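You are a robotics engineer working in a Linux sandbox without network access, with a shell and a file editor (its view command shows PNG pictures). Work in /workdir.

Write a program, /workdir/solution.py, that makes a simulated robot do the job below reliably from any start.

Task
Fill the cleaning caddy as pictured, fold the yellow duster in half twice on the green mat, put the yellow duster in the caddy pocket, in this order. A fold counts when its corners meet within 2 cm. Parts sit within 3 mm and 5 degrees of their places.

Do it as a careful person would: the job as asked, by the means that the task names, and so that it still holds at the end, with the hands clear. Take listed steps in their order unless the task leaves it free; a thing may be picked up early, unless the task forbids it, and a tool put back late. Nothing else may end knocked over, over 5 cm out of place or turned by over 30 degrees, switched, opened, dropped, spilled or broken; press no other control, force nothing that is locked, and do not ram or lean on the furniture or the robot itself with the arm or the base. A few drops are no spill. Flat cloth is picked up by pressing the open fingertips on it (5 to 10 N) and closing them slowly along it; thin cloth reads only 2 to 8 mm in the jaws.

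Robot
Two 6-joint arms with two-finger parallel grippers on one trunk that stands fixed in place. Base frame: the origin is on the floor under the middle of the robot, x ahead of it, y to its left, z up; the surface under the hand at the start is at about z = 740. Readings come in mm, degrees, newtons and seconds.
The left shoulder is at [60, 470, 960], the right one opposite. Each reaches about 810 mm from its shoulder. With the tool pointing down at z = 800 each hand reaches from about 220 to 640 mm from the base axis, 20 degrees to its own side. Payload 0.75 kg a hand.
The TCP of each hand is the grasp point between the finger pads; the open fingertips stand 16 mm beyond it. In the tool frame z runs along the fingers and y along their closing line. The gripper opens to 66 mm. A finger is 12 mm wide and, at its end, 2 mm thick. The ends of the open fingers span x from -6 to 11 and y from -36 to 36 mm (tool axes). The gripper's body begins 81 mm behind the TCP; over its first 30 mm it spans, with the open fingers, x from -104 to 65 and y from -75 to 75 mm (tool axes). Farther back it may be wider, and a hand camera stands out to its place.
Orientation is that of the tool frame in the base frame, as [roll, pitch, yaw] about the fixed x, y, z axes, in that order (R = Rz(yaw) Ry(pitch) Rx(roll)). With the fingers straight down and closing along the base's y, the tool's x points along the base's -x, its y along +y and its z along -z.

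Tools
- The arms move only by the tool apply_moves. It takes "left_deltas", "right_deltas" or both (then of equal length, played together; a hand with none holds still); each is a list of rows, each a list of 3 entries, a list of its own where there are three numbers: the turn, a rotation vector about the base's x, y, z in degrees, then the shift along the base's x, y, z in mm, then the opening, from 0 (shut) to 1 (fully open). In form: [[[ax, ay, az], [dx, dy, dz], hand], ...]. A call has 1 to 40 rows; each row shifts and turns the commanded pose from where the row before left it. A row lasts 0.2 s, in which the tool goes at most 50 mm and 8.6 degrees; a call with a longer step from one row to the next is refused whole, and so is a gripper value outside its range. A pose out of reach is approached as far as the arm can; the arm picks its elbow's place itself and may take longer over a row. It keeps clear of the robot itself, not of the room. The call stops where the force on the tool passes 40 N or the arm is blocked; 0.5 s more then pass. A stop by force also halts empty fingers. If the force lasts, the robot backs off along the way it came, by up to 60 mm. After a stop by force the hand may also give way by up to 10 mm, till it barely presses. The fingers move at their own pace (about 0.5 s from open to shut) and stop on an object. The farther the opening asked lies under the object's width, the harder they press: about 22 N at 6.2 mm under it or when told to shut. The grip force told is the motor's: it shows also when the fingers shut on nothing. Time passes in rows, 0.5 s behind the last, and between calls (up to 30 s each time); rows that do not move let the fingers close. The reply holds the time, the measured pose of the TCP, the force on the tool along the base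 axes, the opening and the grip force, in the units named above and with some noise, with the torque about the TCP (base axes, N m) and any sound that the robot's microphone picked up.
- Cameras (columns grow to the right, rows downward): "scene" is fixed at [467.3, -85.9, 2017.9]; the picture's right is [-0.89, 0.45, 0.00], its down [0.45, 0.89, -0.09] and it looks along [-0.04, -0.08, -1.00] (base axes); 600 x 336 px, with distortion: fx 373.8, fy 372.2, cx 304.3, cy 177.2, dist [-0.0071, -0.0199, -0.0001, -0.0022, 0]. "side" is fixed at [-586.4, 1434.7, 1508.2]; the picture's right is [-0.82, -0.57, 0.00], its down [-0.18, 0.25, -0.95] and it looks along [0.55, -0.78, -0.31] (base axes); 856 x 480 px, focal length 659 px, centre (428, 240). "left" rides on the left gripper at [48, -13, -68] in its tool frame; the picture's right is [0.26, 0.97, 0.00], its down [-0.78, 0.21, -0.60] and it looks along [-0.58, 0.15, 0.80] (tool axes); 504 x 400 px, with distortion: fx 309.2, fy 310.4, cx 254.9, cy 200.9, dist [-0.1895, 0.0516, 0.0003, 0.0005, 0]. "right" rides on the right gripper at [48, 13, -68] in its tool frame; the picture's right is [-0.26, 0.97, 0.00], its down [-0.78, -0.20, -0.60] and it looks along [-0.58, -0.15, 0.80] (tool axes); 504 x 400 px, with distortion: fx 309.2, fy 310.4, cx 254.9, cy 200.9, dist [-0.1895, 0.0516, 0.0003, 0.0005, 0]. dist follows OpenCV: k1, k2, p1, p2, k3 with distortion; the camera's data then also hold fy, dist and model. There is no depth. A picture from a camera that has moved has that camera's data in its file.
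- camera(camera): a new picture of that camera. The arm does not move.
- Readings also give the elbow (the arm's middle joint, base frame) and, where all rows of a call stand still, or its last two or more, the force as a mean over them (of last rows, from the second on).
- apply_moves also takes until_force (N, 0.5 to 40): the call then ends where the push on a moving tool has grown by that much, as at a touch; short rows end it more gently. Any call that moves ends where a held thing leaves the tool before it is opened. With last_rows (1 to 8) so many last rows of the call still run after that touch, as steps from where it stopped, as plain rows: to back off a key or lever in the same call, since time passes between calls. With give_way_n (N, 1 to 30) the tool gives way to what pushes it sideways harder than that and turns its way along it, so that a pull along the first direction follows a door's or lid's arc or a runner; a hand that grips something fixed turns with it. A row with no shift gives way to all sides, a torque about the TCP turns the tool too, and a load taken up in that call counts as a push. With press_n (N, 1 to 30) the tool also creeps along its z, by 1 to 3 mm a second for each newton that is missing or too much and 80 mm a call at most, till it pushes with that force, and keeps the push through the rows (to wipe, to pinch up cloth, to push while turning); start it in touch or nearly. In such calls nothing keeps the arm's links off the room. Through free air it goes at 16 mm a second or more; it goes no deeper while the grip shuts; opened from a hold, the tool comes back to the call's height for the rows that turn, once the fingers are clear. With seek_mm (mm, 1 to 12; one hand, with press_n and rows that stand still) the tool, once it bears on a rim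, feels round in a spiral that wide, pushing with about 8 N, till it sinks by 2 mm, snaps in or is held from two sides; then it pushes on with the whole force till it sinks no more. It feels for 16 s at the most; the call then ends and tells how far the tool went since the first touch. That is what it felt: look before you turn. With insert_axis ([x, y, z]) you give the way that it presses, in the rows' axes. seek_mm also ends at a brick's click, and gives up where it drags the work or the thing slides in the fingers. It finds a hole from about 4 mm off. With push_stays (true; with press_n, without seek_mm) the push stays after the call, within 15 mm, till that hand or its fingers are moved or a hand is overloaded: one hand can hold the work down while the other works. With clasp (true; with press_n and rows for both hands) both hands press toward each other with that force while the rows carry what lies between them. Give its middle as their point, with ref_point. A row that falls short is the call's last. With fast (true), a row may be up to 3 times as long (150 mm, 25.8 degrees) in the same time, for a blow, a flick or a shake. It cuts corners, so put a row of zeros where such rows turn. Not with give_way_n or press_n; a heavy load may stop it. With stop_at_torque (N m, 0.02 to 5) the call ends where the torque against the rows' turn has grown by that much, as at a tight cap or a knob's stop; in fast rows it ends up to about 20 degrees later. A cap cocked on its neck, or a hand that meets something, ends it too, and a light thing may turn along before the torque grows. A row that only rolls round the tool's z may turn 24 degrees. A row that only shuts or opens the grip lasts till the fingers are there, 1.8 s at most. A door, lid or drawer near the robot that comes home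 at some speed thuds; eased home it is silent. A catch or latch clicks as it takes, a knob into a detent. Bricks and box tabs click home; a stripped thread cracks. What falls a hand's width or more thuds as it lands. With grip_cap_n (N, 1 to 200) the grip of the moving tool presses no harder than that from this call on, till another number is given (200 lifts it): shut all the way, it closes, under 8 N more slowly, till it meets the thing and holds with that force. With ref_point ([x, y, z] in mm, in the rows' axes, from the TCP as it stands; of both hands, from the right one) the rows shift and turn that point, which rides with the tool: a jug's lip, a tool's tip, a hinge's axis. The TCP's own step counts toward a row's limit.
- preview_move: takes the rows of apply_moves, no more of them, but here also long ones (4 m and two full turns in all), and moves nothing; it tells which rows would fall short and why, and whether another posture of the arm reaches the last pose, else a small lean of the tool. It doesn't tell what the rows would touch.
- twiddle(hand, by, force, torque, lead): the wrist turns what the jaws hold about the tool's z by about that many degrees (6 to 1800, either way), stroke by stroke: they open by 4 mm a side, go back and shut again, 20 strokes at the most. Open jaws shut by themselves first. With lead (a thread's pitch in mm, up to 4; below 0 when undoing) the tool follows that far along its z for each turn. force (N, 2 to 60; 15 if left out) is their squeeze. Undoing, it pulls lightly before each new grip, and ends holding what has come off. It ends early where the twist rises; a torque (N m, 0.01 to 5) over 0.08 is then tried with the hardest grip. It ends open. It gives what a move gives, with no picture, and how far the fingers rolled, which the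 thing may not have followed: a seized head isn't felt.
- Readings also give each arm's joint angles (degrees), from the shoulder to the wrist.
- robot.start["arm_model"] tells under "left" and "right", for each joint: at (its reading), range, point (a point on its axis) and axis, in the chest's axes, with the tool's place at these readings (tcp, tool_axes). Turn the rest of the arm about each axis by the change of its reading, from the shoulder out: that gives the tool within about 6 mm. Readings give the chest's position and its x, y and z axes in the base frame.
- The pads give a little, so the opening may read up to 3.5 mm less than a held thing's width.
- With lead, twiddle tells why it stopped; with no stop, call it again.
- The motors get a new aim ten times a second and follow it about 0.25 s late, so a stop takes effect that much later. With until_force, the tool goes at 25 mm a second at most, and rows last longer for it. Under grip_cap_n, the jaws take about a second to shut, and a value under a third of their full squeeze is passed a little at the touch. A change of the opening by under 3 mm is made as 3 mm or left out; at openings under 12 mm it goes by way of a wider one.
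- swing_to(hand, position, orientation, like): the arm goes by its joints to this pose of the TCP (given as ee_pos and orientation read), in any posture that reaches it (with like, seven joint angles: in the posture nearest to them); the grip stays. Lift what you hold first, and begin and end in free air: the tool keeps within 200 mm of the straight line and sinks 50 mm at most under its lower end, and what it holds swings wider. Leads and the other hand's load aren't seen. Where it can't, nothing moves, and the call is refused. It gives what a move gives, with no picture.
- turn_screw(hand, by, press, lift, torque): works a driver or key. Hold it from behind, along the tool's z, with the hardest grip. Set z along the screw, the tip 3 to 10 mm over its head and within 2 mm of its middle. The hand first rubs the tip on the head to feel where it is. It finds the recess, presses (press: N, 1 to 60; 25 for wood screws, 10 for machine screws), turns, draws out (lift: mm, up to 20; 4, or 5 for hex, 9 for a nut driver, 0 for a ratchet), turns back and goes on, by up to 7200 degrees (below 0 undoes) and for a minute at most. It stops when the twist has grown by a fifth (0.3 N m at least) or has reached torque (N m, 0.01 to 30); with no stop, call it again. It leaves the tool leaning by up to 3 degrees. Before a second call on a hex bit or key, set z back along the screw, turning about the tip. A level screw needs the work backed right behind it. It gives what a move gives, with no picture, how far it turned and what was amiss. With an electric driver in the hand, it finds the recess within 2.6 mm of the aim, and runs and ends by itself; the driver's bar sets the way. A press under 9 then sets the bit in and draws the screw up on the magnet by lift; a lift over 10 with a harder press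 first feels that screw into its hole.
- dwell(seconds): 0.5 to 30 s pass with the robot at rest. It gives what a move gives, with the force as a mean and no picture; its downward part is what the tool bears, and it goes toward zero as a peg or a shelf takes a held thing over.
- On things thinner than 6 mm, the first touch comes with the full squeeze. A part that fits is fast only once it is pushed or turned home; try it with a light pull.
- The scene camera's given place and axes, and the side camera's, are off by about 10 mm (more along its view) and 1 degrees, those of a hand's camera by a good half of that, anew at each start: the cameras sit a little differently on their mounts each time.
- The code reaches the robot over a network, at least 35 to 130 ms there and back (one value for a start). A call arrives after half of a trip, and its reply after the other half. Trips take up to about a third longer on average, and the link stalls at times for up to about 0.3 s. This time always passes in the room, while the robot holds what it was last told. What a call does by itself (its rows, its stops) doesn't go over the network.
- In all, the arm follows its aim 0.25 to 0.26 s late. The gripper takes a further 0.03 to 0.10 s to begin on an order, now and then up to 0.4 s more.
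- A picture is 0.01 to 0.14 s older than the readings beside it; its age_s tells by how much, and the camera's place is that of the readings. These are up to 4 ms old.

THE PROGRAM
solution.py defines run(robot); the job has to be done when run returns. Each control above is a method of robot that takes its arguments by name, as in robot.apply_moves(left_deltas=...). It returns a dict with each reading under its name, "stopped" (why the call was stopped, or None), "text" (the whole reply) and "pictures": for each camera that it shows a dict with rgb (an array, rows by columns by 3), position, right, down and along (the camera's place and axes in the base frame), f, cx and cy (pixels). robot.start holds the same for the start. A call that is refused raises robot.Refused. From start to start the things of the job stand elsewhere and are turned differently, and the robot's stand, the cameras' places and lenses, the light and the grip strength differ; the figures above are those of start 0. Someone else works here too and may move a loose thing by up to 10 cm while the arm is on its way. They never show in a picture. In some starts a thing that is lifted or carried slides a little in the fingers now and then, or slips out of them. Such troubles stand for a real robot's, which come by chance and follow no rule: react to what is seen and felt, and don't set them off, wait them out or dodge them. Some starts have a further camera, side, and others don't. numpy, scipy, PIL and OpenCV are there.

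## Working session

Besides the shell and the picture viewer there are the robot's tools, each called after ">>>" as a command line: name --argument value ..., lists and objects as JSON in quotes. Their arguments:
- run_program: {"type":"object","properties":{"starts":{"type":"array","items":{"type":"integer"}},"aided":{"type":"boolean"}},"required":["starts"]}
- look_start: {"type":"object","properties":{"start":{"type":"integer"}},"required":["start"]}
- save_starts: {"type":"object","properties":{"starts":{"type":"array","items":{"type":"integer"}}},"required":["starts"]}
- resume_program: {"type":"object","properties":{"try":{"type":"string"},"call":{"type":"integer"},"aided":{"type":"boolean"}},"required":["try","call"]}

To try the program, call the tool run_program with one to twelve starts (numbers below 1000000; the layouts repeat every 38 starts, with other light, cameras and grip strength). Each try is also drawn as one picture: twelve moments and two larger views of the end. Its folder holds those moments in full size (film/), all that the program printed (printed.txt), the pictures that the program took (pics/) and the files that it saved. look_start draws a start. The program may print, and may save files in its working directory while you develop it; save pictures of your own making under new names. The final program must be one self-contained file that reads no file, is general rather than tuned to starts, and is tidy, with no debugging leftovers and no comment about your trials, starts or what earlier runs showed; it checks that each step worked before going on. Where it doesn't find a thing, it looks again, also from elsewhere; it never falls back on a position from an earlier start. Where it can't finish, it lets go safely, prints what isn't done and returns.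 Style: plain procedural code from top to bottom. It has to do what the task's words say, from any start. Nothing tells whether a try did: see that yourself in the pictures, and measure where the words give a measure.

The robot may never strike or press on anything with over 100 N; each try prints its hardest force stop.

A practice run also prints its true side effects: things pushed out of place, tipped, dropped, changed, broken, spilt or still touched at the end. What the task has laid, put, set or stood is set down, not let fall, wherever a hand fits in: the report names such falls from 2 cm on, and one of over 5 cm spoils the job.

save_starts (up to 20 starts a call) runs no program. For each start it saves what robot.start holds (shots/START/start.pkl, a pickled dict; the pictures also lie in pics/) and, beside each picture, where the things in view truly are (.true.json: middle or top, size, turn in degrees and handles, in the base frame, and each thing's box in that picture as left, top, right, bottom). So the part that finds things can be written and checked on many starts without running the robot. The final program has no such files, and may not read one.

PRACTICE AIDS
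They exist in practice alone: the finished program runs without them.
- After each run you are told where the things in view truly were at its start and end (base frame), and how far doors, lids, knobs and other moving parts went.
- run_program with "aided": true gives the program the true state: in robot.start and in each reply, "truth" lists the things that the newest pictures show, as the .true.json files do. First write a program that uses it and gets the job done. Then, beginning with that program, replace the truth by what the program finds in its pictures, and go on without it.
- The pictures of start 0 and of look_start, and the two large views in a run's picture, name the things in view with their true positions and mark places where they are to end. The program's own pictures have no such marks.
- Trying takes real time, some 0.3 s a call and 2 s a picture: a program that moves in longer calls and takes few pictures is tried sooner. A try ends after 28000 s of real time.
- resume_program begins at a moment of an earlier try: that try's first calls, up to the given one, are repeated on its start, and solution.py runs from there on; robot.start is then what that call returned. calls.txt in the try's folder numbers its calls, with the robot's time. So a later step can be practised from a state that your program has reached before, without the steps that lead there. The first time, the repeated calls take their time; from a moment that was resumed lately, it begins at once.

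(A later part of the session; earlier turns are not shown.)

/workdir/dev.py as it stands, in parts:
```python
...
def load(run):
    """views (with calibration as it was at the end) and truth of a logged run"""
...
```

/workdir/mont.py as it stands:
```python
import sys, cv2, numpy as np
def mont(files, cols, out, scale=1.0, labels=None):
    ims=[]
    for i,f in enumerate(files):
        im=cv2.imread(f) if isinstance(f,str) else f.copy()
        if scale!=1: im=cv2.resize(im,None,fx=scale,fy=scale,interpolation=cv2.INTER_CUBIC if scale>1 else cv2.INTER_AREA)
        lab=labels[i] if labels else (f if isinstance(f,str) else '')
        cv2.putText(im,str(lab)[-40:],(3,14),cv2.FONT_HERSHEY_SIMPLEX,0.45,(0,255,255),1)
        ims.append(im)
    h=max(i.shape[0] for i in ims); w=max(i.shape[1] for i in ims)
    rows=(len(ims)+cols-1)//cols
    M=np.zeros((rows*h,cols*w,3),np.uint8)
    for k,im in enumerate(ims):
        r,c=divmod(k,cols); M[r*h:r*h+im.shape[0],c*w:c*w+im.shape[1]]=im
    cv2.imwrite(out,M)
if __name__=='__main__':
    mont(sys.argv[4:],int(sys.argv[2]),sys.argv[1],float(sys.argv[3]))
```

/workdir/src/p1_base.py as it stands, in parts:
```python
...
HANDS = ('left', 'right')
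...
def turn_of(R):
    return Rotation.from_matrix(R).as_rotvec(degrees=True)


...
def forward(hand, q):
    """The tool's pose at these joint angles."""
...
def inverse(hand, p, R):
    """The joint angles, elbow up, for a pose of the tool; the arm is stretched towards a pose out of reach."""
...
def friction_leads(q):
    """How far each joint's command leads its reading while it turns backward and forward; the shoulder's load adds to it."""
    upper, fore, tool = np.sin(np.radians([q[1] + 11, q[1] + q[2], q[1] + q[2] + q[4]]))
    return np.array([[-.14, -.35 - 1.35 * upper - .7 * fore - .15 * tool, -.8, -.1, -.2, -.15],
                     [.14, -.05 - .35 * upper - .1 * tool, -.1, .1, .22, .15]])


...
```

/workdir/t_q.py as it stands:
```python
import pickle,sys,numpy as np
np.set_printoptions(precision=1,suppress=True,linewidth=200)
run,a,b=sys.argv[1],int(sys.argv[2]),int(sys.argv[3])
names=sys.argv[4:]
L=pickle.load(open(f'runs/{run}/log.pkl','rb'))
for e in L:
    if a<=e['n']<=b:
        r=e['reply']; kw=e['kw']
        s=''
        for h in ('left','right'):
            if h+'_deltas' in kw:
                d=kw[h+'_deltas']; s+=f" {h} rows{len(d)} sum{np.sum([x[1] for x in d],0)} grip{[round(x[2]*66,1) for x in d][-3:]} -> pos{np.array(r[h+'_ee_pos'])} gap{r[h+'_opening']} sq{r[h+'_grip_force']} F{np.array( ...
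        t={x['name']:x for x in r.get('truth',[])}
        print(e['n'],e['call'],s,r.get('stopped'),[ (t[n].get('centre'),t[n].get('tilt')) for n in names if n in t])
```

```bash
cd /workdir; for s in 25 139 6 120; do echo == $s; sed 's/\. / /g; s/\.\]/]/g; s/  */ /g' runs/016_start$s/say.txt | cut -c1-230 | head -22; done
```

```text
== 25
[47 115s] variant 8 36 1 0
[48 115s] left tilt 16 aim [576.4 129.6 744 ]
[51 126s] over corners [300 132 743] [ 310 -149 744] [ 594 -144 743] [583 137 743] top 745.0 tips [576.3 129.2 748.1 36 2.4] [ 270.6 -622 1002.9 65.9 -0.9]
[52 129s] pressed corners [304 135 743] [ 310 -147 744] [ 594 -145 743] [587 134 743] top 744.0 tips [581.9 125.4 746.2 36 8.8] [ 270.4 -621.9 1002.9 65.9 0.1]
[54 131s] closed corners [311 141 743] [ 315 -141 744] [ 599 -141 743] [575 120 743] top 751.0 tips [577 119.3 746.3 1.8 7.5] [ 270.2 -621.8 1002.8 65.9 -0.3]
[57 133s] lifted corners [311 141 743] [ 315 -141 744] [ 599 -139 743] [563 119 743] top 755.0 tips [564.4 118.2 746.4 1.8 0.2] [ 270.1 -621.8 1002.9 65.9 0.8]
[57 133s] right tilt 19 aim [ 591.3 -132.3 744 ]
[60 141s] over corners [311 141 743] [ 315 -141 744] [ 599 -139 743] [563 119 745] top 756.0 tips [565 118.2 747.6 1.8 -0.6] [ 592 -131.7 749.3 36 2.7]
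[61 144s] pressed corners [311 140 743] [ 317 -141 744] [ 601 -138 743] [563 119 745] top 756.0 tips [565.1 118.1 747.8 1.8 -0.2] [ 593.7 -130.9 743 36.2 9.1]
[63 146s] closed corners [317 127 743] [ 334 -154 744] [ 592 -122 750] [563 119 745] top 760.0 tips [565.1 117.9 748.2 1.8 -0.4] [ 589.4 -123.8 743.1 1.8 8.3]
[66 149s] lifted corners [316 127 743] [ 334 -154 744] [ 581 -120 750] [564 119 745] top 759.0 tips [565.2 117.8 748.5 1.8 -1 ] [ 578.1 -122.6 743.4 1.8 -0.3]
[66 149s] room [np.float64(14.0), np.float64(13.0)]
[67 153s] apex corners [313 127 743] [ 337 -154 744] [ 464 -128 837] [446 118 828] top 839.0 tips [446 113.2 830.8 1.8 -3 ] [ 462.7 -129.1 830.9 1.6 -2 ]
[70 158s] there corners [313 127 743] [ 337 -154 744] [ 348 -135 762] [338 113 754] top 768.0 tips [331.6 108.2 755.4 1.8 2.9] [ 347.3 -133.8 756.1 1.6 2.8]
[73 160s] opened corners [313 128 743] [ 335 -152 743] [ 336 -140 770] [316 115 762] top 770.0 tips [332.6 113.3 753.4 39.7 1.8] [ 350.6 -138 755.2 39.4 -3.8]
[74 162s] up corners [313 128 743] [ 335 -152 743] [ 299 -142 743] [313 117 759] top 759.0 tips [333.4 113.7 822.9 39.7 -4.3] [ 350.5 -138.3 823.5 39.4 -4.9]
[78 170s] RESULT [ 0 -11 16] [-36 10 0] base moved [13 -4 0] [25 -3 -1]
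== 139
[48 121s] variant 8 50 0 0
[49 121s] left tilt 16 aim [570.9 125.4 744 ]
[53 134s] over corners [300 133 743] [ 309 -148 744] [ 593 -143 743] [583 138 743] top 745.0 tips [571.9 126.4 749.4 50.1 1.3] [ 269.4 -620.8 1004.7 66.1 -0.2]
[54 136s] pressed corners [302 135 743] [ 309 -147 744] [ 593 -143 743] [586 135 743] top 745.0 tips [573.8 123.9 745.2 50.1 8.5] [ 269.3 -620.7 1004.7 66.1 -1 ]
[56 146s] closed corners [318 148 743] [ 319 -134 744] [ 602 -136 743] [573 116 743] top 753.0 tips [571.9 116.2 745.1 3.1 8.8] [ 268.8 -620.1 1004.7 66.1 -0.2]
[59 148s] lifted corners [316 148 743] [ 321 -134 744] [ 605 -131 743] [567 121 743] top 754.0 tips [566.3 120.9 745.6 3.1 -1.2] [ 268.7 -620.1 1004.8 66.1 -0.6]
[59 148s] right tilt 22 aim [ 592.2 -119.6 744 ]
[65 159s] over corners [316 148 743] [ 321 -134 744] [ 605 -131 743] [568 120 745] top 755.0 tips [567.2 120.5 747.1 3.1 0 ] [ 591.6 -120.9 748.7 50.1 -4.7]
[66 161s] pressed corners [316 148 743] [ 321 -134 744] [ 605 -131 743] [568 120 745] top 756.0 tips [567.3 120.4 747.3 3.1 -0.2] [ 594.9 -118.3 745.2 50.1 2.6]
[68 170s] closed corners [319 134 743] [ 339 -147 744] [ 594 -114 743] [567 118 745] top 756.0 tips [566.1 117.9 747.6 3.1 0.1] [ 596.9 -110.3 742.7 3.9 8.2]
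[71 173s] lifted corners [321 130 743] [ 346 -150 744] [ 585 -113 743] [565 115 745] top 760.0 tips [564.4 114.9 747.8 3.1 0.6] [ 588.8 -110.2 743 1.7 0.8]
[71 173s] room [np.float64(13.0), np.float64(12.0)]
[72 177s] apex corners [318 130 743] [ 347 -150 744] [ 475 -119 824] [453 107 822] top 842.0 tips [451.3 106.5 825.1 3.1 -3 ] [ 476.5 -112.9 823.4 1.4 -3.7]
[75 182s] there corners [319 130 743] [ 347 -150 743] [ 364 -126 758] [346 101 755] top 775.0 tips [342.3 99.1 757.6 3.6 2.7] [ 363.6 -116.7 756 1.4 2.4]
[78 183s] opened corners [322 134 743] [ 345 -147 743] [ 364 -127 748] [354 111 764] top 770.0 tips [344.5 108.6 754.1 39.5 1.1] [ 369.1 -126.1 753.8 40 1.4]
[79 186s] up corners [321 134 743] [ 345 -147 743] [ 364 -127 748] [349 123 746] top 759.0 tips [344.6 109 824 39.5 -4 ] [ 369.1 -126.7 821.8 40 -4.7]
[83 194s] RESULT [ 28 -11 3] [19 20 5] base moved [21 1 0] [36 1 -1]
== 6
[47 117s] variant -8 30 1 0
[48 117s] left tilt 10 aim [567.2 148.1 744 ]
[51 129s] over corners [300 166 743] [ 302 -115 744] [ 585 -117 743] [584 164 743] top 745.0 tips [566.8 147.8 748.2 29.9 1.4] [ 259.9 -623.9 1004 66.1 -0.3]
[52 131s] pressed corners [302 167 743] [ 302 -115 744] [ 585 -117 743] [586 162 742] top 744.0 tips [568.5 146.7 744.6 29.9 9.2] [ 259.8 -623.8 1004 66.1 -0.4]
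[54 133s] closed corners [313 177 743] [ 310 -105 744] [ 593 -111 743] [572 148 742] top 758.0 tips [567.1 144.3 744.3 2 6.9] [ 259.7 -623.8 1004 66.1 -0.1]
[57 135s] lifted corners [313 177 743] [ 310 -105 744] [ 594 -111 743] [560 145 742] top 757.0 tips [555.4 141 745.3 2 -0.2] [ 259.7 -623.7 1004.1 66.1 -1.5]
[57 135s] right tilt 22 aim [578.1 -94.5 744 ]
[60 144s] over corners [313 177 743] [ 310 -105 744] [ 594 -111 743] [560 145 743] top 757.0 tips [555.5 141 745.8 2 0.3] [577.5 -94.5 748.4 29.9 3.4]
[61 146s] pressed corners [313 175 743] [ 313 -107 744] [ 597 -108 742] [560 145 743] top 757.0 tips [555.5 141 745.9 2 -0.2] [581.1 -92.5 744.7 29.9 7.7]
[63 148s] closed corners [316 164 743] [ 325 -116 744] [586 -94 742] [561 145 743] top 759.0 tips [555.6 141 746.1 2 -0.3] [582.7 -91.2 744.8 0 8.3]
[66 150s] lifted corners [315 164 743] [ 326 -116 744] [ 582 -100 743] [561 145 743] top 758.0 tips [555.6 140.8 746.5 2 -1.1] [569.7 -87.7 745.8 0 -0.2]
[66 150s] room [np.float64(13.0), np.float64(13.0)]
[67 155s] apex corners [309 163 743] [ 330 -117 744] [579 -33 743] [453 142 817] top 834.0 tips [446.5 141.4 826.3 2 -2.3] [457.8 -90.4 826 0 -2.3]
[70 159s] there corners [292 167 743] [ 336 -110 744] [505 8 743] [344 142 748] top 776.0 tips [337.7 143.2 755.8 2 2.1] [348.2 -94.9 755.1 0 1.4]
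[73 161s] opened corners [292 167 743] [ 336 -110 744] [507 8 743] [351 156 754] top 776.0 tips [336.1 143.8 754.3 40 1.3] [347.7 -95.4 754.9 39.7 0.4]
[74 163s] up corners [292 167 743] [ 336 -110 744] [507 8 743] [352 156 751] top 776.0 tips [336.3 143.6 824.1 40 -5.1] [348.1 -95.4 824.2 39.7 -5.2]
[78 171s] RESULT [ 60 -12 8] [171 118 -1] base moved [-8 1 0] [34 4 0]
== 120
[48 122s] variant 4 24 1 0
[49 122s] left tilt 13 aim [577.4 156.6 744 ]
[52 134s] over corners [299 165 743] [ 302 -116 744] [ 585 -118 743] [583 162 743] top 745.0 tips [577.8 156 749.2 23.9 1.5] [ 261.6 -624.3 1003.3 65.9 0.2]
[53 136s] pressed corners [300 166 743] [ 302 -116 744] [ 585 -118 743] [584 161 743] top 744.0 tips [579.3 154.7 744.4 24.1 9.7] [ 261.4 -624.2 1003.3 65.9 -0.5]
[55 138s] closed corners [307 171 743] [ 306 -110 744] [ 590 -116 743] [576 151 743] top 751.0 tips [576.9 150.9 744.7 1.7 7.6] [ 261.3 -624.2 1003.4 65.9 -0.2]
[58 141s] lifted corners [307 171 743] [ 306 -110 744] [ 590 -115 743] [565 150 743] top 757.0 tips [566.1 149.1 745.2 1.7 -0.4] [ 261.2 -624.1 1003.4 65.9 -0.6]
[58 141s] right tilt 22 aim [ 584.1 -109.1 744 ]
[64 152s] over corners [307 171 743] [ 306 -110 744] [ 590 -115 743] [565 150 744] top 757.0 tips [566.7 148.8 746.2 1.7 -0.9] [ 583 -109.7 747.7 23.9 -4.6]
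[65 154s] pressed corners [307 171 743] [ 306 -110 744] [ 590 -115 743] [566 150 744] top 756.0 tips [566.7 148.8 746.3 1.7 -0.2] [ 588.1 -105.8 745.2 23.9 2 ]
[67 156s] closed corners [309 165 743] [ 313 -116 744] [ 589 -112 743] [565 150 744] top 757.0 tips [566.8 148.7 746.4 1.7 -0.9] [ 587.9 -100.9 742.9 0 9.7]
[70 159s] lifted corners [309 165 743] [ 313 -116 744] [ 578 -110 743] [566 150 744] top 756.0 tips [566.6 148.8 746.7 1.7 -1 ] [576.9 -98.9 743.4 0 1 ]
[70 159s] room [np.float64(14.0), np.float64(14.0)]
[71 163s] apex corners [294 163 743] [ 323 -116 744] [579 -39 743] [444 156 833] top 839.0 tips [443.3 151 835.1 1.7 -2.8] [ 450.2 -101.5 833.8 0 -2.6]
[74 168s] there corners [288 164 743] [ 327 -114 744] [516 19 743] [329 160 754] top 773.0 tips [321.2 154.4 755.4 1.7 2.2] [ 324.5 -105.5 755.1 0 2.3]
[77 170s] opened corners [288 164 743] [ 327 -114 744] [516 19 743] [324 161 756] top 770.0 tips [320.3 154.6 754.6 39.5 1.1] [ 324.3 -104.2 754.9 39.7 -4 ]
[78 172s] up corners [288 164 743] [ 327 -114 744] [516 19 743] [324 161 756] top 771.0 tips [320.3 154.9 824.6 39.5 -4.2] [ 324.8 -105.1 825.4 39.7 -4.2]
[82 180s] RESULT [36 -4 13] [190 134 -1] base moved [-11 -1 0] [25 1 0]
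```

```bash
cd /workdir; cat > t_m.py <<'EOF'
"""t_m.py out cols scale run:n1,n2.. : montage of logged pictures (n<0 counts from the end; 'a' all after tag)"""
from dev import *
out,cols,scale=sys.argv[1],int(sys.argv[2]),float(sys.argv[3]); ims=[];lab=[]
for a in sys.argv[4:]:
    run,ns=a.split(':'); L=[e for e in pickle.load(open(f'runs/{run}/log.pkl','rb')) if e['call']=='camera']
    if ns[0].isalpha(): E=[e for e in L if e['tag'].startswith(ns) and e['kw']['camera']!='scene']
    else: E=[L[int(n)] if int(n)<0 else [e for e in L if e['n']==int(n)][0] for n in ns.split(',')]
    for e in E:
        c=e['kw']['camera']; ims.append(e['reply']['pictures'][c]['rgb'][...,::-1].copy()); lab.append(f"{run[4:]} {e['n']} {c}")
mont(ims,cols,out,scale,lab)
EOF
python3 t_m.py v/a.png 4 .75 016_start25:yellow
```

```text
(no output)
```

View /workdir/v/a.png

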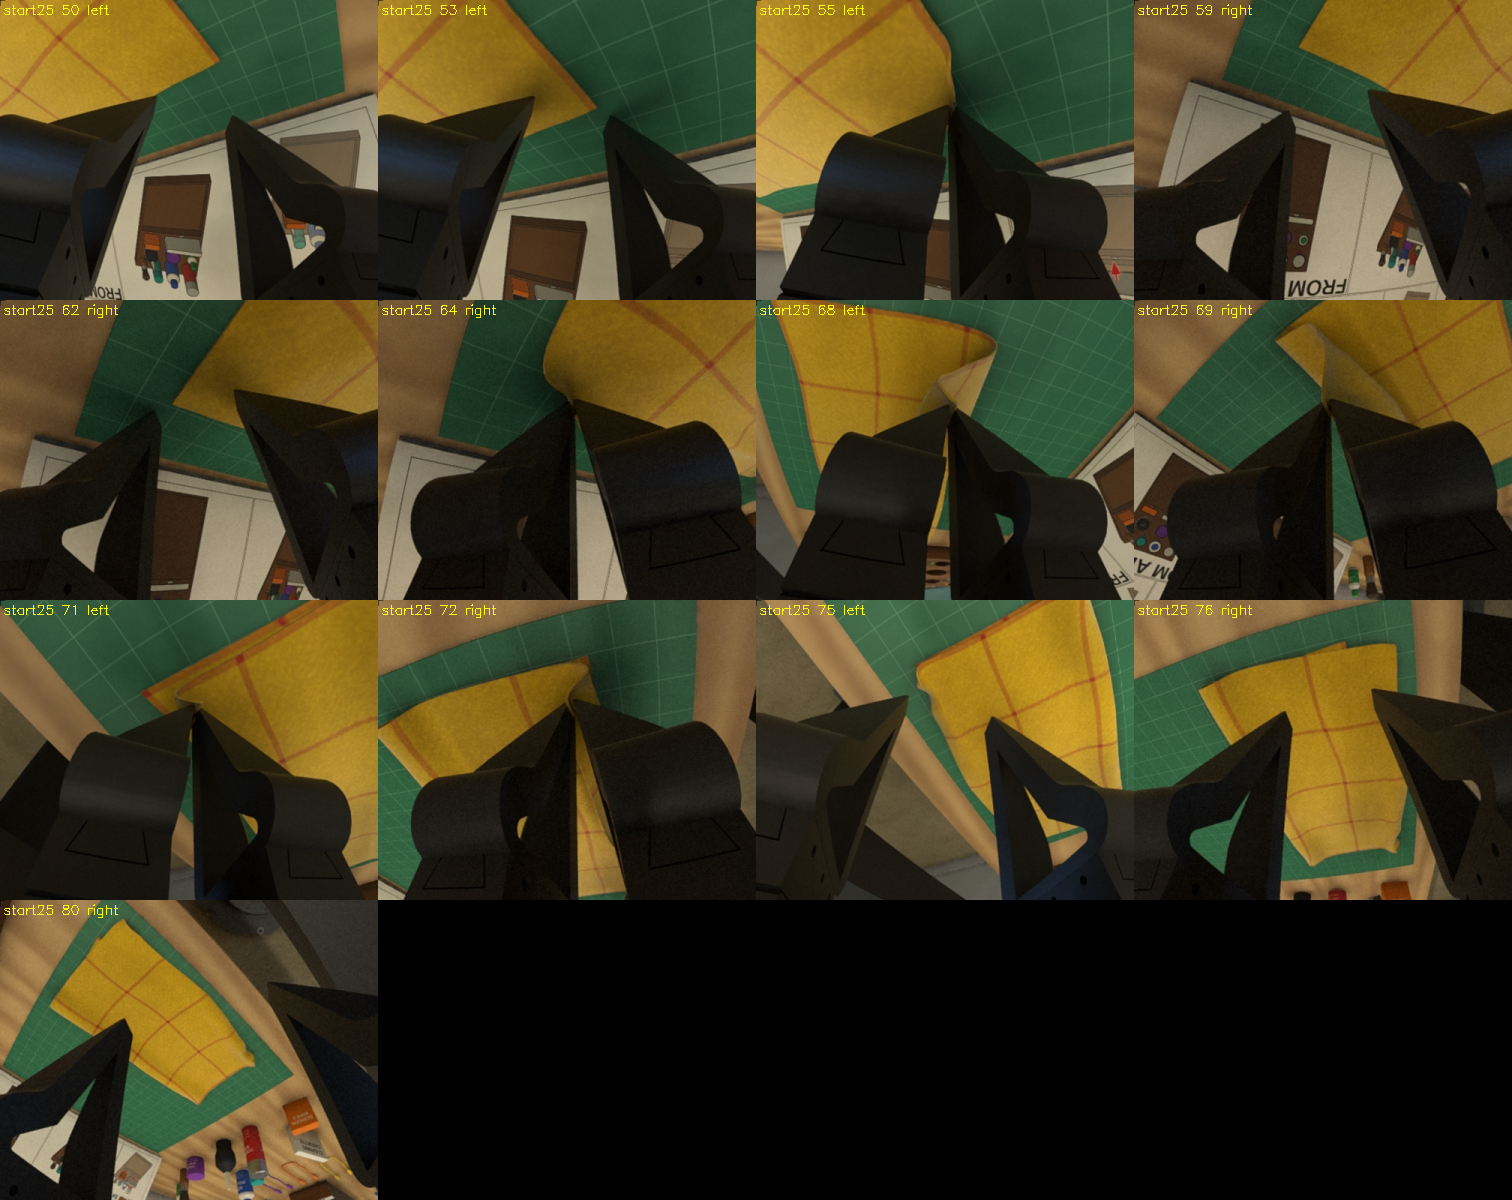

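```bash
cd /workdir; for s in 63 101 44 82 24 62 100 138; do echo == $s; grep -E "variant|tilt|pressed|closed|apex|RESULT" runs/016_start$s/say.txt | sed 's/\. / /g; s/\.\]/]/g; s/  */ /g; s/corners \[[^]]*\] \[[^]]*\]//' | cut -c1-170 | head -9; done; python3 t_m.py v/a.png 4 .75 016_start6:59,62,64,69 016_start120:63,66,68,73 016_start82:-8,-7,-6,-5
```

```text
== 63
[47 110s] variant 8 50 1 0
[48 110s] left tilt 16 aim [572.2 124.4 744 ]
[52 123s] pressed  [ 594 -144 743] [586 135 743] top 744.0 tips [574.3 123.7 745.5 49.9 9.8] [ 269.9 -621.7 1002.9 66 -0.6]
[54 127s] closed  [ 599 -141 743] [566 112 743] top 754.0 tips [565.2 111.6 745.5 2.5 8.4] [ 269.7 -621.6 1002.9 66 0.2]
[57 129s] right tilt 19 aim [ 586.4 -127.6 744 ]
[61 139s] pressed  [ 603 -136 743] [554 109 745] top 755.0 tips [553.4 109 747.5 2.5 -0.1] [ 589.1 -126.1 741.8 50.1 10.4]
[63 142s] closed  [ 583 -114 747] [554 109 745] top 759.0 tips [553.4 108.6 747.8 2.5 0.4] [ 580.2 -115.6 741.9 2.5 8 ]
[67 149s] apex  [ 459 -115 827] [442 106 822] top 834.0 tips [440.9 103.9 824.7 2.5 -2 ] [ 458 -115.3 823.6 2.5 -2.6]
[78 165s] RESULT [ 30 -33 14] [-11 16 13] base moved [ 6 -3 0] [22 -2 0]
== 101
[48 114s] variant 8 36 0 0
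[49 114s] left tilt 16 aim [575.6 130.7 744 ]
[53 129s] pressed  [ 593 -144 743] [586 136 743] top 744.0 tips [578 128.1 746.2 36 9.6] [ 270 -622.5 1002 66 1.6]
[55 132s] closed  [ 600 -138 743] [579 123 743] top 752.0 tips [577.3 123.4 746.3 1.7 8 ] [ 269.8 -622.5 1002 66 1 ]
[58 134s] right tilt 22 aim [ 594.5 -126.2 744 ]
[65 146s] pressed  [ 606 -130 743] [574 127 744] top 754.0 tips [572 127.1 747.4 1.7 -0.1] [ 595.6 -123.8 743.3 36 6.9]
[67 151s] closed  [ 600 -113 750] [572 125 745] top 760.0 tips [570.6 124.9 747.7 1.7 -2.1] [ 595.5 -119.3 743.4 1.7 7.8]
[71 157s] apex  [ 474 -118 836] [451 114 830] top 843.0 tips [449.8 113 833 1.7 -2.9] [ 471.7 -125.4 831.3 1.7 -3.5]
[82 173s] RESULT [ 12 -13 8] [ 7 20 29] base moved [19 -9 0] [32 -4 0]
== 44
[48 119s] variant -8 30 0 0
[49 119s] left tilt 10 aim [565.1 148.6 744 ]
[54 134s] pressed  [ 584 -116 743] [582 164 743] top 744.0 tips [571 146.1 744.4 30.1 4.9] [ 261.3 -624.6 1003.7 66 -0.1]
[56 137s] closed  [ 594 -108 743] [573 152 742] top 752.0 tips [573.3 145.7 744 1.9 8.2] [ 261.1 -624.6 1003.8 66 -0.1]
[59 139s] right tilt 25 aim [579.3 -89 744 ]
[63 150s] pressed  [ 598 -103 742] [568 154 743] top 755.0 tips [568.4 147.2 747.3 1.9 0.1] [582.4 -86.2 743.6 30.1 9.2]
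[65 153s] closed  [590 -91 743] [569 153 743] top 757.0 tips [568.5 146.6 747.1 1.9 -0.3] [584.3 -85.4 743.5 0 7.7]
[69 159s] apex  [588 -28 743] [456 150 818] top 834.0 tips [452.8 144.8 826.2 1.9 -2.2] [459.5 -88.3 825.4 0 -2.2]
[80 176s] RESULT [ 54 -17 26] [187 131 -1] base moved [-7 -0 0] [39 4 0]
== 82
[48 113s] variant 20 50 0 0
[49 113s] left tilt 13 aim [579.6 159.5 744 ]
[56 130s] pressed  [ 585 -117 743] [583 163 743] top 745.0 tips [586.1 157.4 745.8 50.2 3.1] [ 261 -627.1 1001.8 66 0.6]
[58 138s] closed  [ 599 -107 743] [582 156 743] top 752.0 tips [586.2 150.7 745.6 2 7.9] [ 260.8 -627.2 1002 66 0.9]
[61 141s] right tilt 28 aim [596.2 -99.5 744 ]
[67 153s] pressed  [ 600 -103 743] [576 160 744] top 753.0 tips [580.7 154.9 746.9 2 -1.3] [600.4 -96.2 747.7 50.2 3 ]
[69 157s] closed  [596 -94 743] [576 159 744] top 762.0 tips [580.1 153.8 747.1 2 -0.2] [601.4 -87.5 743 0 7.5]
[73 164s] apex  [590 -31 744] [461 162 829] top 838.0 tips [459.5 151.7 830.8 2 -3.2] [473.1 -92.8 829.1 0 -2.8]
[84 180s] RESULT [46 -9 22] [191 119 0] base moved [3 4 0] [39 6 0]
== 24
[47 112s] variant -8 45 1 0
[48 112s] left tilt 31 aim [565.1 28 744 ]
[52 128s] pressed  [ 610 -229 743] [588 49 742] top 744.0 tips [568 25.4 745.2 45 8.8] [ 268.6 -624.7 1004.6 66 0.1]
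[54 131s] closed  [ 621 -219 743] [570 23 742] top 761.0 tips [566.4 18.3 744.8 2.2 9 ] [ 268.5 -624.7 1004.6 66 0.3]
[57 133s] right tilt 13 aim [ 598.1 -198.2 744 ]
[61 143s] pressed  [ 624 -217 742] [561 20 743] top 764.0 tips [556.9 15.2 746.5 2.2 -0.8] [ 600.4 -196.6 743.3 45 9.4]
[63 146s] closed  [ 597 -196 742] [561 20 743] top 767.0 tips [556.7 14.7 746.7 2.2 -0.9] [ 593.4 -192.7 743.4 2.2 9.5]
[67 152s] apex  [ 481 -195 803] [461 11 811] top 835.0 tips [454.2 9 819.1 2.2 -3.5] [ 480.4 -196.3 817.9 2 -1.8]
[78 170s] RESULT [ 58 -27 2] [20 46 1] base moved [13 3 0] [33 6 0]
== 62
[48 112s] variant 8 64 1 0
[49 112s] left tilt 31 aim [570.1 33.1 744 ]
[54 128s] pressed  [ 611 -229 743] [589 47 743] top 745.0 tips [572.7 29 745.4 66 8.2] [ 267.9 -623.7 1001.9 66 0.5]
[56 133s] closed  [ 618 -225 743] [564 11 743] top 764.0 tips [561.8 11 745.4 2.8 7.6] [ 267.7 -623.6 1001.9 66 -1.1]
[59 135s] right tilt 10 aim [ 601 -209.2 744 ]
[64 146s] pressed  [ 619 -225 743] [556 8 744] top 765.0 tips [552.9 8.2 746.4 2.8 -0.1] [ 606.7 -206.2 743.5 66 3.3]
[66 150s] closed  [ 591 -199 743] [555 7 744] top 765.0 tips [552.5 7.1 746.9 2.8 -0.1] [ 591.9 -187.7 742.6 2.2 8.9]
[70 157s] apex  [ 482 -212 809] [454 -0 814] top 834.0 tips [451.6 0.9 816.3 2.8 -3.3] [ 482.9 -197.7 816 2.1 -2.4]
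[82 176s] RESULT [ 34 -42 23] [37 21 3] base moved [13 -5 0] [34 -2 -1]
== 100
[48 107s] variant 8 36 1 4
[49 107s] left tilt 31 aim [578.5 43.8 744 ]
[54 123s] pressed  [ 610 -229 743] [585 51 743] top 745.0 tips [583.4 41.2 744.4 36 4.2] [ 267 -623.5 1003.3 66 -1.4]
[56 126s] closed  [ 614 -225 743] [579 40 743] top 751.0 tips [584.5 34.8 744 1.9 8.7] [ 267 -623.5 1003.4 66 -0.5]
[59 128s] right tilt 14 aim [ 607.7 -218.3 744 ]
[63 138s] pressed  [ 615 -225 743] [569 36 744] top 758.0 tips [575.5 31.3 744.6 1.9 -0.6] [ 609.1 -218 743.7 35.4 10.1]
[65 141s] closed  [ 603 -216 744] [569 36 744] top 759.0 tips [575.1 31.1 744.6 1.9 -0.3] [ 605.2 -214.8 743.8 1.2 9 ]
== 138
[48 123s] variant 8 50 1 3
[49 123s] left tilt 34 aim [574.7 38.4 744 ]
[56 140s] pressed  [ 612 -229 743] [586 51 743] top 745.0 tips [577.8 36 745.5 50.2 5.3] [ 267.1 -625.6 1001.1 66.1 -0.4]
[58 144s] closed  [ 617 -223 743] [570 27 744] top 758.0 tips [573.3 22.2 745.2 1.9 8.7] [ 266.9 -625.5 1001.1 66.1 -0.6]
[61 146s] right tilt 13 aim [ 603.5 -211.8 744 ]
[65 156s] pressed  [ 617 -223 743] [560 23 745] top 758.0 tips [563.3 18 745.7 1.9 -1.4] [ 603.7 -212.7 742.1 49.4 11.3]
[67 159s] closed  [ 600 -202 751] [560 23 745] top 757.0 tips [563.3 18.1 745.8 1.9 -0.9] [ 595.1 -205.6 742.2 1.5 9.6]
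[71 165s] apex  [ 478 -209 829] [452 14 826] top 839.0 tips [450.7 8.1 824.6 1.5 -2.6] [ 475.1 -212.2 821.5 1.5 -2.5]
[83 184s] RESULT [31 -2 6] [34 16 3] base moved [ 8 -7 0] [20 -4 -1]Traceback (most recent call last):
  File "/workdir/t_m.py", line 7, in <module>
    else: E=[L[int(n)] if int(n)<0 else [e for e in L if e['n']==int(n)][0] for n in ns.split(',')]
                                        ~~~~~~~~~~~~~~~~~~~~~~~~~~~~~~~~^^^
IndexError: list index out of range
```

```bash
cd /workdir; python3 t_m.py v/a.png 4 .75 016_start6:-9,-8,-7,-1 016_start120:-10,-9,-8,-1 016_start82:-11,-10,-9,-1; tail -12 runs/016_start100/say.txt | head -4 | cut -c1-250; python3 t_q.py 016_start100 66 71 2>&1 | cut -c1-250 | head
```

```text
    experiment(bot)
    ~~~~~~~~~~^^^^^
  File "solution.py", line 1854, in experiment
    follow(bot, {h: paths[h][:18] for h in HANDS})
66 camera  None []
67 apply_moves  right rows4 sum[-3.1  2.6 20. ] grip[0, 0, 0] -> pos[ 593.1 -206.7  763. ] gap1.4 sq27.8 F[10.6  3.1 -1. ] None []
68 swing_to  None []
69 apply_moves  left rows18 sum[-126.4   -9.4   90.9] grip[0.0, 0.0, 0.0] -> pos[557.4  27.9 789.7] gap1.9 sq7.5 F[-7.9  6.3  1.9] right rows18 sum[-124.   -11.    85.6] grip[0.0, 0.0, 0.0] -> pos[ 588.  -217.3  769.1] gap1.4 sq28.0 F[-4.4 -1.7 -4.1]
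70 swing_to  None []
71 swing_to  None []
```

View /workdir/v/a.png

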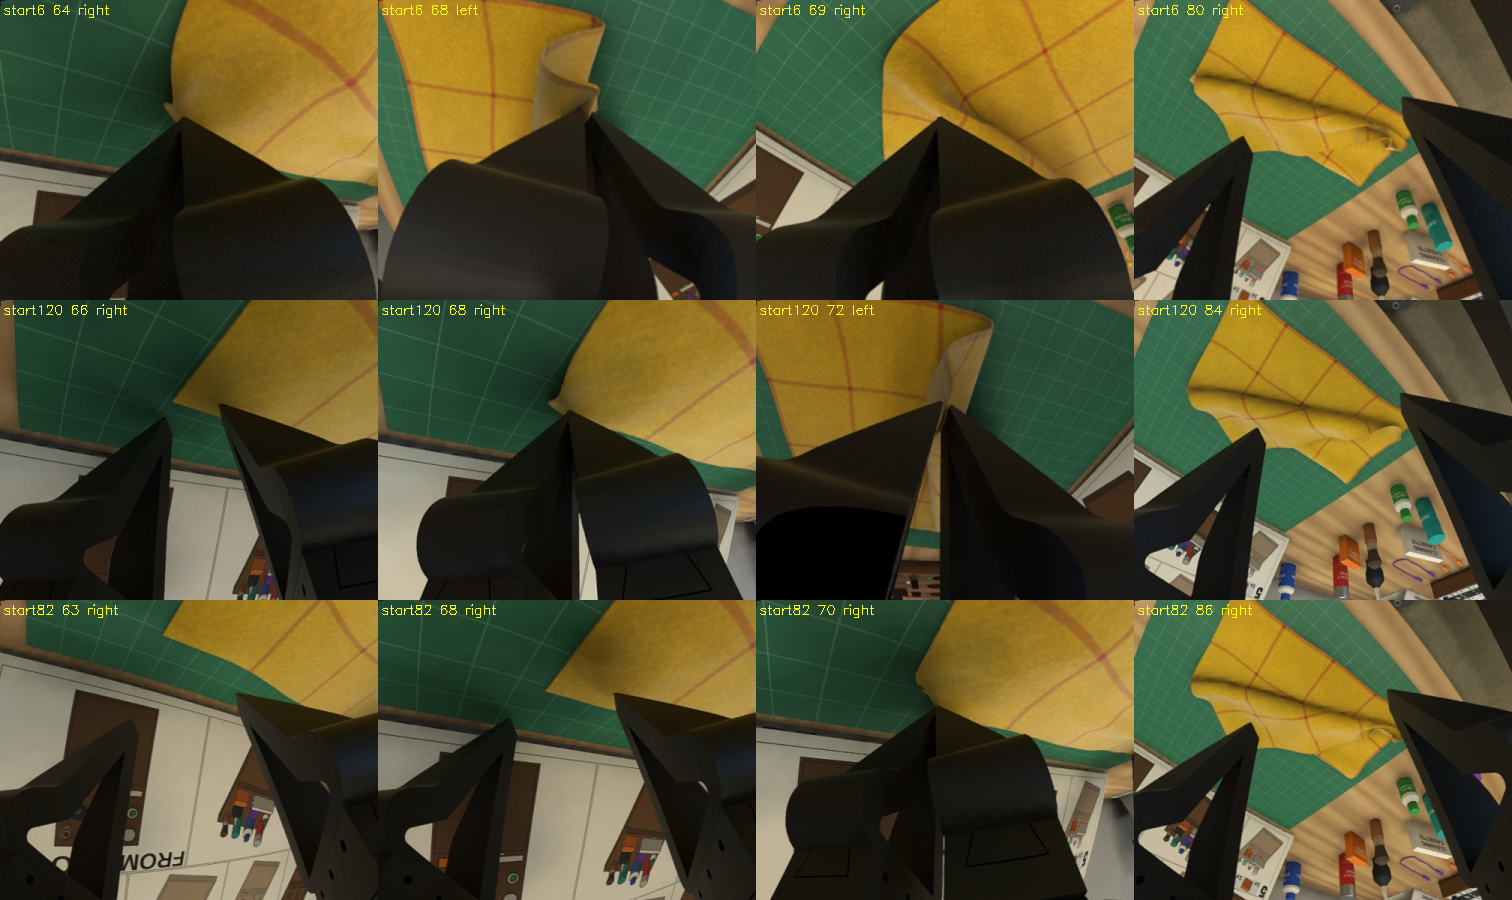

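```bash
cd /workdir; python3 t_m.py v/a.png 4 .8 016_start63:-4,-3,-1 016_start101:-4,-3,-1 016_start139:-4,-3,-1 016_start138:-4,-3,-1
cat > t_k.py <<'EOF'
from dev import *
rows=[]
for run in ['016_start%d'%s for s in (25,63,6,44,24,138)]+['015_start2','015_start21']:
    L=pickle.load(open(f'runs/{run}/log.pkl','rb')); X={h:[] for h in HANDS}
    bad=False
    for e in L:
        if e['call']=='apply_moves' and 'press_n' in e['kw']: bad=True
        if e['call']=='swing_to': bad=False; continue
        if e['call']!='apply_moves' or bad or 'bot' not in e: continue
        r=e['reply']
        for h in HANDS:
            if h+'_deltas' not in e['kw'] or len(e['kw'][h+'_deltas'])==40: continue
            R=Rotation.from_euler('xyz',r[h+'_orientation'],degrees=True).as_matrix(); q=inverse(h,np.array(r[h+'_ee_pos']),R)
            p,R=forward(h,q); J=[]
            for d in np.eye(6)*1e-3:
                p2,R2=forward(h,q+d); J.append(np.r_[(p2-p)/1000/np.radians(1e-3),turn_of(R2@R.T)/1e-3])
            tau=-np.array(J)@np.r_[r[h+'_wrist_force'],r[h+'_moment']]
            X[h].append(np.r_[e['bot'][h]['aim']-q,tau,np.sin(np.radians([q[1]+11,q[1]+q[2],q[1]+q[2]+q[4]]))])
    for h in HANDS:
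        A=np.array(X[h]); o=[]
        A=A[np.all(np.abs(A[:,:6])<4,1)]
        for j in range(6):
            M=np.c_[A[:,6+j],np.ones(len(A)),A[:,12:]] if j in(1,2,4) else np.c_[A[:,6+j],np.ones(len(A))]
            c=np.linalg.lstsq(M,A[:,j],rcond=None)[0]; o.append('%.2f(%.2f/%.2f)'%(c[0],np.std(A[:,j]-M@c),np.std(A[:,j])))
        print(run,h,len(A),'deg per Nm',*o)
EOF
python3 t_k.py
```

```text
016_start25 left 19 deg per Nm 0.05(0.15/0.15) 0.27(0.66/0.70) 0.16(0.54/0.70) 0.64(0.27/0.28) -0.02(0.36/0.43) 3.01(0.29/0.30)
016_start25 right 20 deg per Nm -0.02(0.18/0.18) 0.12(0.63/0.66) 0.18(0.22/0.43) 0.31(0.31/0.31) -0.02(0.21/0.27) 0.18(0.22/0.22)
016_start63 left 19 deg per Nm 0.33(0.21/0.25) 0.24(0.48/0.56) 0.11(0.24/0.33) 0.62(0.23/0.27) 0.02(0.15/0.19) 4.46(0.26/0.29)
016_start63 right 19 deg per Nm 0.07(0.22/0.23) 0.10(0.53/0.58) 0.16(0.43/0.53) 0.12(0.21/0.21) 0.03(0.32/0.36) 3.15(0.26/0.28)
016_start6 left 19 deg per Nm 0.29(0.22/0.25) 0.33(0.49/0.55) 0.15(0.18/0.30) 0.68(0.29/0.32) 0.02(0.22/0.25) 3.03(0.26/0.29)
016_start6 right 20 deg per Nm 0.05(0.17/0.17) 0.25(0.63/0.67) 0.18(0.24/0.43) 0.81(0.39/0.40) 0.01(0.25/0.28) -0.80(0.37/0.37)
016_start44 left 20 deg per Nm 0.01(0.18/0.18) 0.53(0.53/0.64) 0.17(0.22/0.33) 0.48(0.32/0.33) -0.01(0.21/0.27) 2.32(0.25/0.27)
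016_start44 right 20 deg per Nm 0.01(0.16/0.16) 0.16(0.66/0.70) 0.17(0.32/0.53) -0.52(0.25/0.25) -0.04(0.27/0.32) 1.42(0.18/0.18)
016_start24 left 17 deg per Nm 0.20(0.21/0.23) 0.28(0.57/0.64) 0.21(0.28/0.48) 0.52(0.46/0.47) -0.04(0.27/0.31) 3.69(0.52/0.55)
016_start24 right 19 deg per Nm 0.38(0.25/0.36) 0.28(0.52/0.57) 0.18(0.34/0.46) 0.68(0.29/0.36) 0.01(0.26/0.27) 2.42(0.26/0.29)
016_start138 left 22 deg per Nm 0.09(0.24/0.24) 0.50(0.60/0.82) 0.15(0.32/0.40) 0.78(0.40/0.43) 0.04(0.28/0.35) 4.99(0.43/0.48)
016_start138 right 20 deg per Nm 0.27(0.29/0.33) 0.16(0.64/0.68) 0.25(0.40/0.67) 0.73(0.31/0.34) -0.04(0.35/0.40) 3.30(0.27/0.30)
015_start2 left 147 deg per Nm -0.01(0.20/0.20) 0.27(0.57/0.73) 0.19(0.44/0.75) 0.09(0.31/0.31) -0.01(0.33/0.39) 2.54(0.40/0.41)
015_start2 right 228 deg per Nm 0.19(0.17/0.18) 0.29(0.56/0.70) 0.23(0.37/0.54) 0.30(0.20/0.21) -0.05(0.32/0.35) 1.55(0.31/0.31)
015_start21 left 91 deg per Nm 0.01(0.18/0.18) 0.30(0.57/0.71) 0.22(0.31/0.49) 0.22(0.20/0.20) 0.00(0.31/0.34) 0.25(0.28/0.28)
015_start21 right 150 deg per Nm 0.08(0.18/0.18) 0.22(0.77/0.85) 0.26(0.45/0.68) -0.09(0.24/0.24) -0.08(0.37/0.39) 0.13(0.22/0.22)
```

View /workdir/v/a.png

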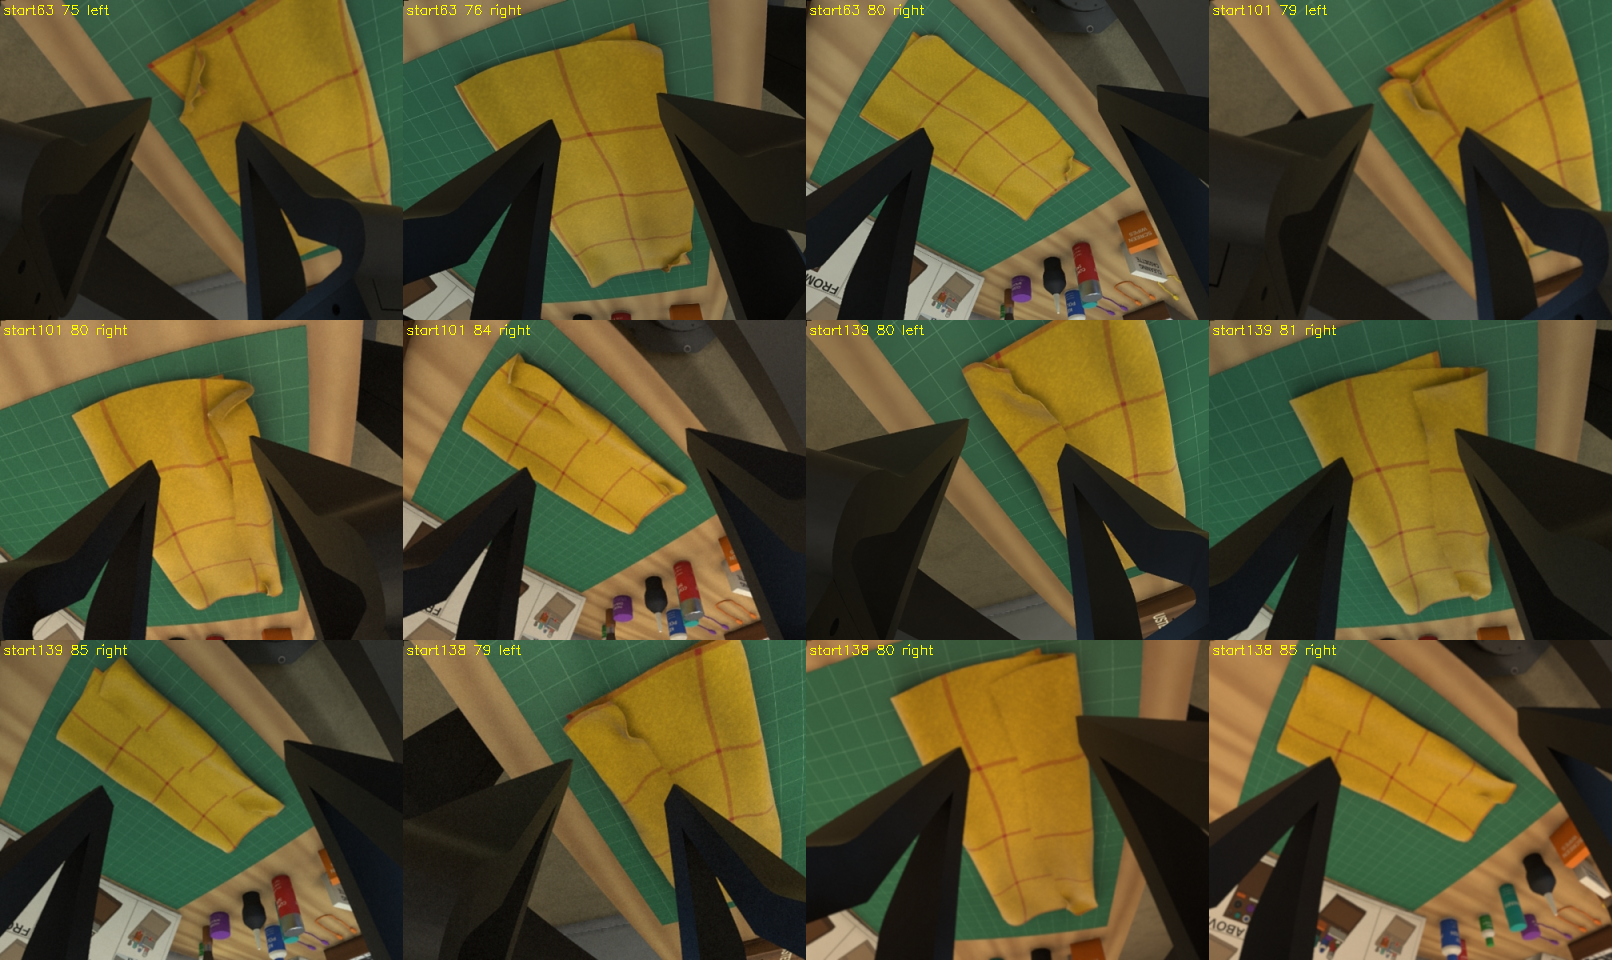

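```bash
cd /workdir; cat > t_k.py <<'EOF'
from dev import *
def rd(r,h):
    R=Rotation.from_euler('xyz',r[h+'_orientation'],degrees=True).as_matrix(); return np.array(r[h+'_ee_pos']),R
def jac(h,q):
    p,R=forward(h,q); J=[]
    for d in np.eye(6)*1e-3:
        p2,R2=forward(h,q+d); J.append(np.r_[(p2-p)/1000/np.radians(1e-3),turn_of(R2@R.T)/1e-3])
    return np.array(J)
A=[]
for s in (25,63,101,139,6,44,82,120,24,62,100,138):
    L=[e for e in pickle.load(open(f'runs/016_start{s}/log.pkl','rb')) if e['call']!='camera']
    for i,e in enumerate(L):
        if e['call']=='apply_moves' and 'press_n' in e['kw'] and 'press_n' not in L[i+1]['kw']:
            h='left' if 'left_deltas' in e['kw'] else 'right'; r=e['reply']; r2=L[i+1]['reply']
            q=inverse(h,*rd(r,h)); p2,R2=rd(r2,h); q2=inverse(h,p2,R2)
            shift=np.sum([x[1] for x in L[i+1]['kw'][h+'_deltas']],0)
            pc,Rc=forward(h,q2+friction_leads(q2).mean(0)); qc=inverse(h,pc-shift,Rc)
            tau=-jac(h,q)@np.r_[r[h+'_wrist_force'],r[h+'_moment']]; tau2=-jac(h,q2)@np.r_[r2[h+'_wrist_force'],r2[h+'_moment']]
            print(s,h[0],'dq',qc-q-friction_leads(q).mean(0),'tau',tau-tau2,'F',r[h+'_wrist_force'],'gap',r[h+'_opening'],r[h+'_grip_force'])
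            A.append(np.r_[qc-q-friction_leads(q).mean(0),tau-tau2])
A=np.array(A); print([round((A[:,j]@A[:,6+j])/(A[:,6+j]@A[:,6+j]),2) for j in range(6)],[round(np.corrcoef(A[:,j],A[:,6+j])[0,1],2) for j in range(6)])
EOF
python3 t_k.py | sed 's/  */ /g' | cut -c1-170; python3 t_m.py v/a.png 3 1 016_start100:-3,-2,-1; ls runs/016_start100/film
```

```text
25 l dq [ 0.24 1.55 0.49 0.42 0.08 -0.32] tau [-0.06 5.77 3.1 0.01 0.39 0.09] F [9.4, -5.4, 7.5] gap 1.8 30.0
25 r dq [ 0.2 1.66 0.32 0.33 -0.01 -0.19] tau [-0.12 5.72 2.92 -0.08 0.24 0.07] F [10.7, 5.1, 8.3] gap 1.8 30.0
63 l dq [ 0.47 1.67 0.29 0.07 0.09 -0.06] tau [ 0.78 4.1 0.24 0.15 -1.4 0. ] F [3.6, -0.4, 8.4] gap 2.5 26.8
63 r dq [ 0.34 1.61 0.4 -0.03 0.05 -0. ] tau [ 0.02 5.3 2.69 -0.08 0.2 0.05] F [10.9, 5.0, 8.0] gap 2.5 6.0
101 l dq [-0.37 1.76 0.25 -0.02 -0.47 -0.29] tau [-0.23 2.37 -1.36 -0.03 -2.17 -0.03] F [-8.7, 4.8, 8.0] gap 1.7 33.2
101 r dq [-0.33 2.11 -0.52 0.13 -0.3 -0.01] tau [-0.9 2.42 -2.34 -0. -3.01 0.08] F [-6.2, -3.0, 7.8] gap 1.7 32.7
139 l dq [-0.38 1.87 -0.01 -0.15 -0.25 -0.19] tau [-0.42 4.34 0.17 -0.08 -1.65 0.05] F [1.4, -1.0, 8.8] gap 3.1 6.8
139 r dq [ 0.02 1.98 -0.43 -0.42 0.22 0.16] tau [ 0.89 3.36 -1.12 0.14 -2.25 -0.07] F [-0.8, 0.1, 8.2] gap 3.9 3.6
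6 l dq [ 0.46 1.63 0.39 0.12 -0.08 -0.07] tau [ 1.03 4.52 1.9 0.27 -0.31 -0.02] F [9.0, -4.0, 6.9] gap 2.0 33.3
6 r dq [ 0.6 1.74 -0.06 0.09 0.45 0.08] tau [ 0.49 5.21 2.09 0.03 -0.23 0.03] F [8.4, 3.9, 8.3] gap 0.0 26.0
44 l dq [-0.32 1.98 -0.26 0.2 -0.17 -0.3 ] tau [-0.35 1.89 -3.42 -0. -3.89 0.07] F [-8.2, 5.3, 8.2] gap 1.9 24.2
44 r dq [-0.21 1.95 -0.35 -0. -0.2 0.08] tau [-0.48 0.92 -3.36 0.08 -3.15 0.03] F [-6.8, -5.3, 7.7] gap 0.0 17.0
82 l dq [-0.27 1.77 0.21 -0.59 -0.45 0.67] tau [ 0. 2.69 -1.68 0.09 -2.55 0.03] F [-3.0, 1.6, 7.9] gap 2.0 5.5
82 r dq [-0.39 2.09 -0.67 -0.02 0.02 -0.32] tau [-1.18 2.47 -2.09 -0.14 -2.48 -0.03] F [-5.3, -2.4, 7.5] gap 0.0 20.6
120 l dq [ 0.33 1.68 0.42 -0.15 -0.19 0.21] tau [ 0.88 5.39 2.44 0.15 -0.13 -0.01] F [8.8, -3.8, 7.6] gap 1.7 33.4
120 r dq [ 0.32 1.77 0.06 0.13 -0.19 -0.1 ] tau [ 0.67 4.86 0.97 -0.04 -0.96 -0.06] F [4.6, 0.1, 9.7] gap 0.0 25.7
24 l dq [ 0.37 1.83 -0.27 -0.03 -0.05 0.21] tau [-0.01 3.78 -0.24 -0.02 -1.44 -0.01] F [-4.7, 7.0, 9.0] gap 2.2 33.1
24 r dq [ 0.73 1.47 0.88 -0.07 -0.35 0.26] tau [ 0.5 6.47 3.63 -0.03 0.52 0.02] F [12.2, 3.7, 9.5] gap 2.2 33.2
62 l dq [ 0.3 1.9 -0.34 0.15 -0.07 -0.19] tau [ 0.21 2.48 -1.6 0.02 -2.13 -0.02] F [-3.3, 4.6, 7.6] gap 2.8 33.5
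62 r dq [ 0.34 1.44 0.95 0.09 -0.44 -0.2 ] tau [ 0.71 5.42 2.53 -0.01 -0.04 -0.02] F [11.5, 4.1, 8.9] gap 2.2 32.9
100 l dq [ 0.3 1.94 -0.43 0.24 -0.09 -0.18] tau [ 1.06 3.54 -1.03 0.14 -1.93 -0.03] F [-3.9, 6.2, 8.7] gap 1.9 8.7
100 r dq [ 0.64 1.49 0.81 -0.09 -0.18 0.16] tau [ 0.27 6.02 3.27 -0.25 0.3 0.03] F [12.4, 3.1, 9.0] gap 1.2 28.4
138 l dq [ 0.47 1.89 -0.29 -0.03 -0.3 0.04] tau [-0.15 2.64 -2.14 -0.04 -2.18 -0.01] F [-6.5, 6.8, 8.7] gap 1.9 33.1
138 r dq [ 0.62 1.87 0.12 0.37 0.24 -0.06] tau [ 1.31 6.13 2.81 0.26 -0.02 0.1 ] F [10.3, 1.0, 9.6] gap 1.5 33.4
[np.float64(0.45), np.float64(0.37), np.float64(0.16), np.float64(0.16), np.float64(0.06), np.float64(-0.35)] [np.float64(0.7), np.float64(-0.76), np.float64(0.8), np.flo
00_0s.png
01_7s.png
02_23s.png
03_42s.png
04_54s.png
05_68s.png
06_80s.png
07_92s.png
08_107s.png
09_118s.png
10_134s.png
11_147s.png
```

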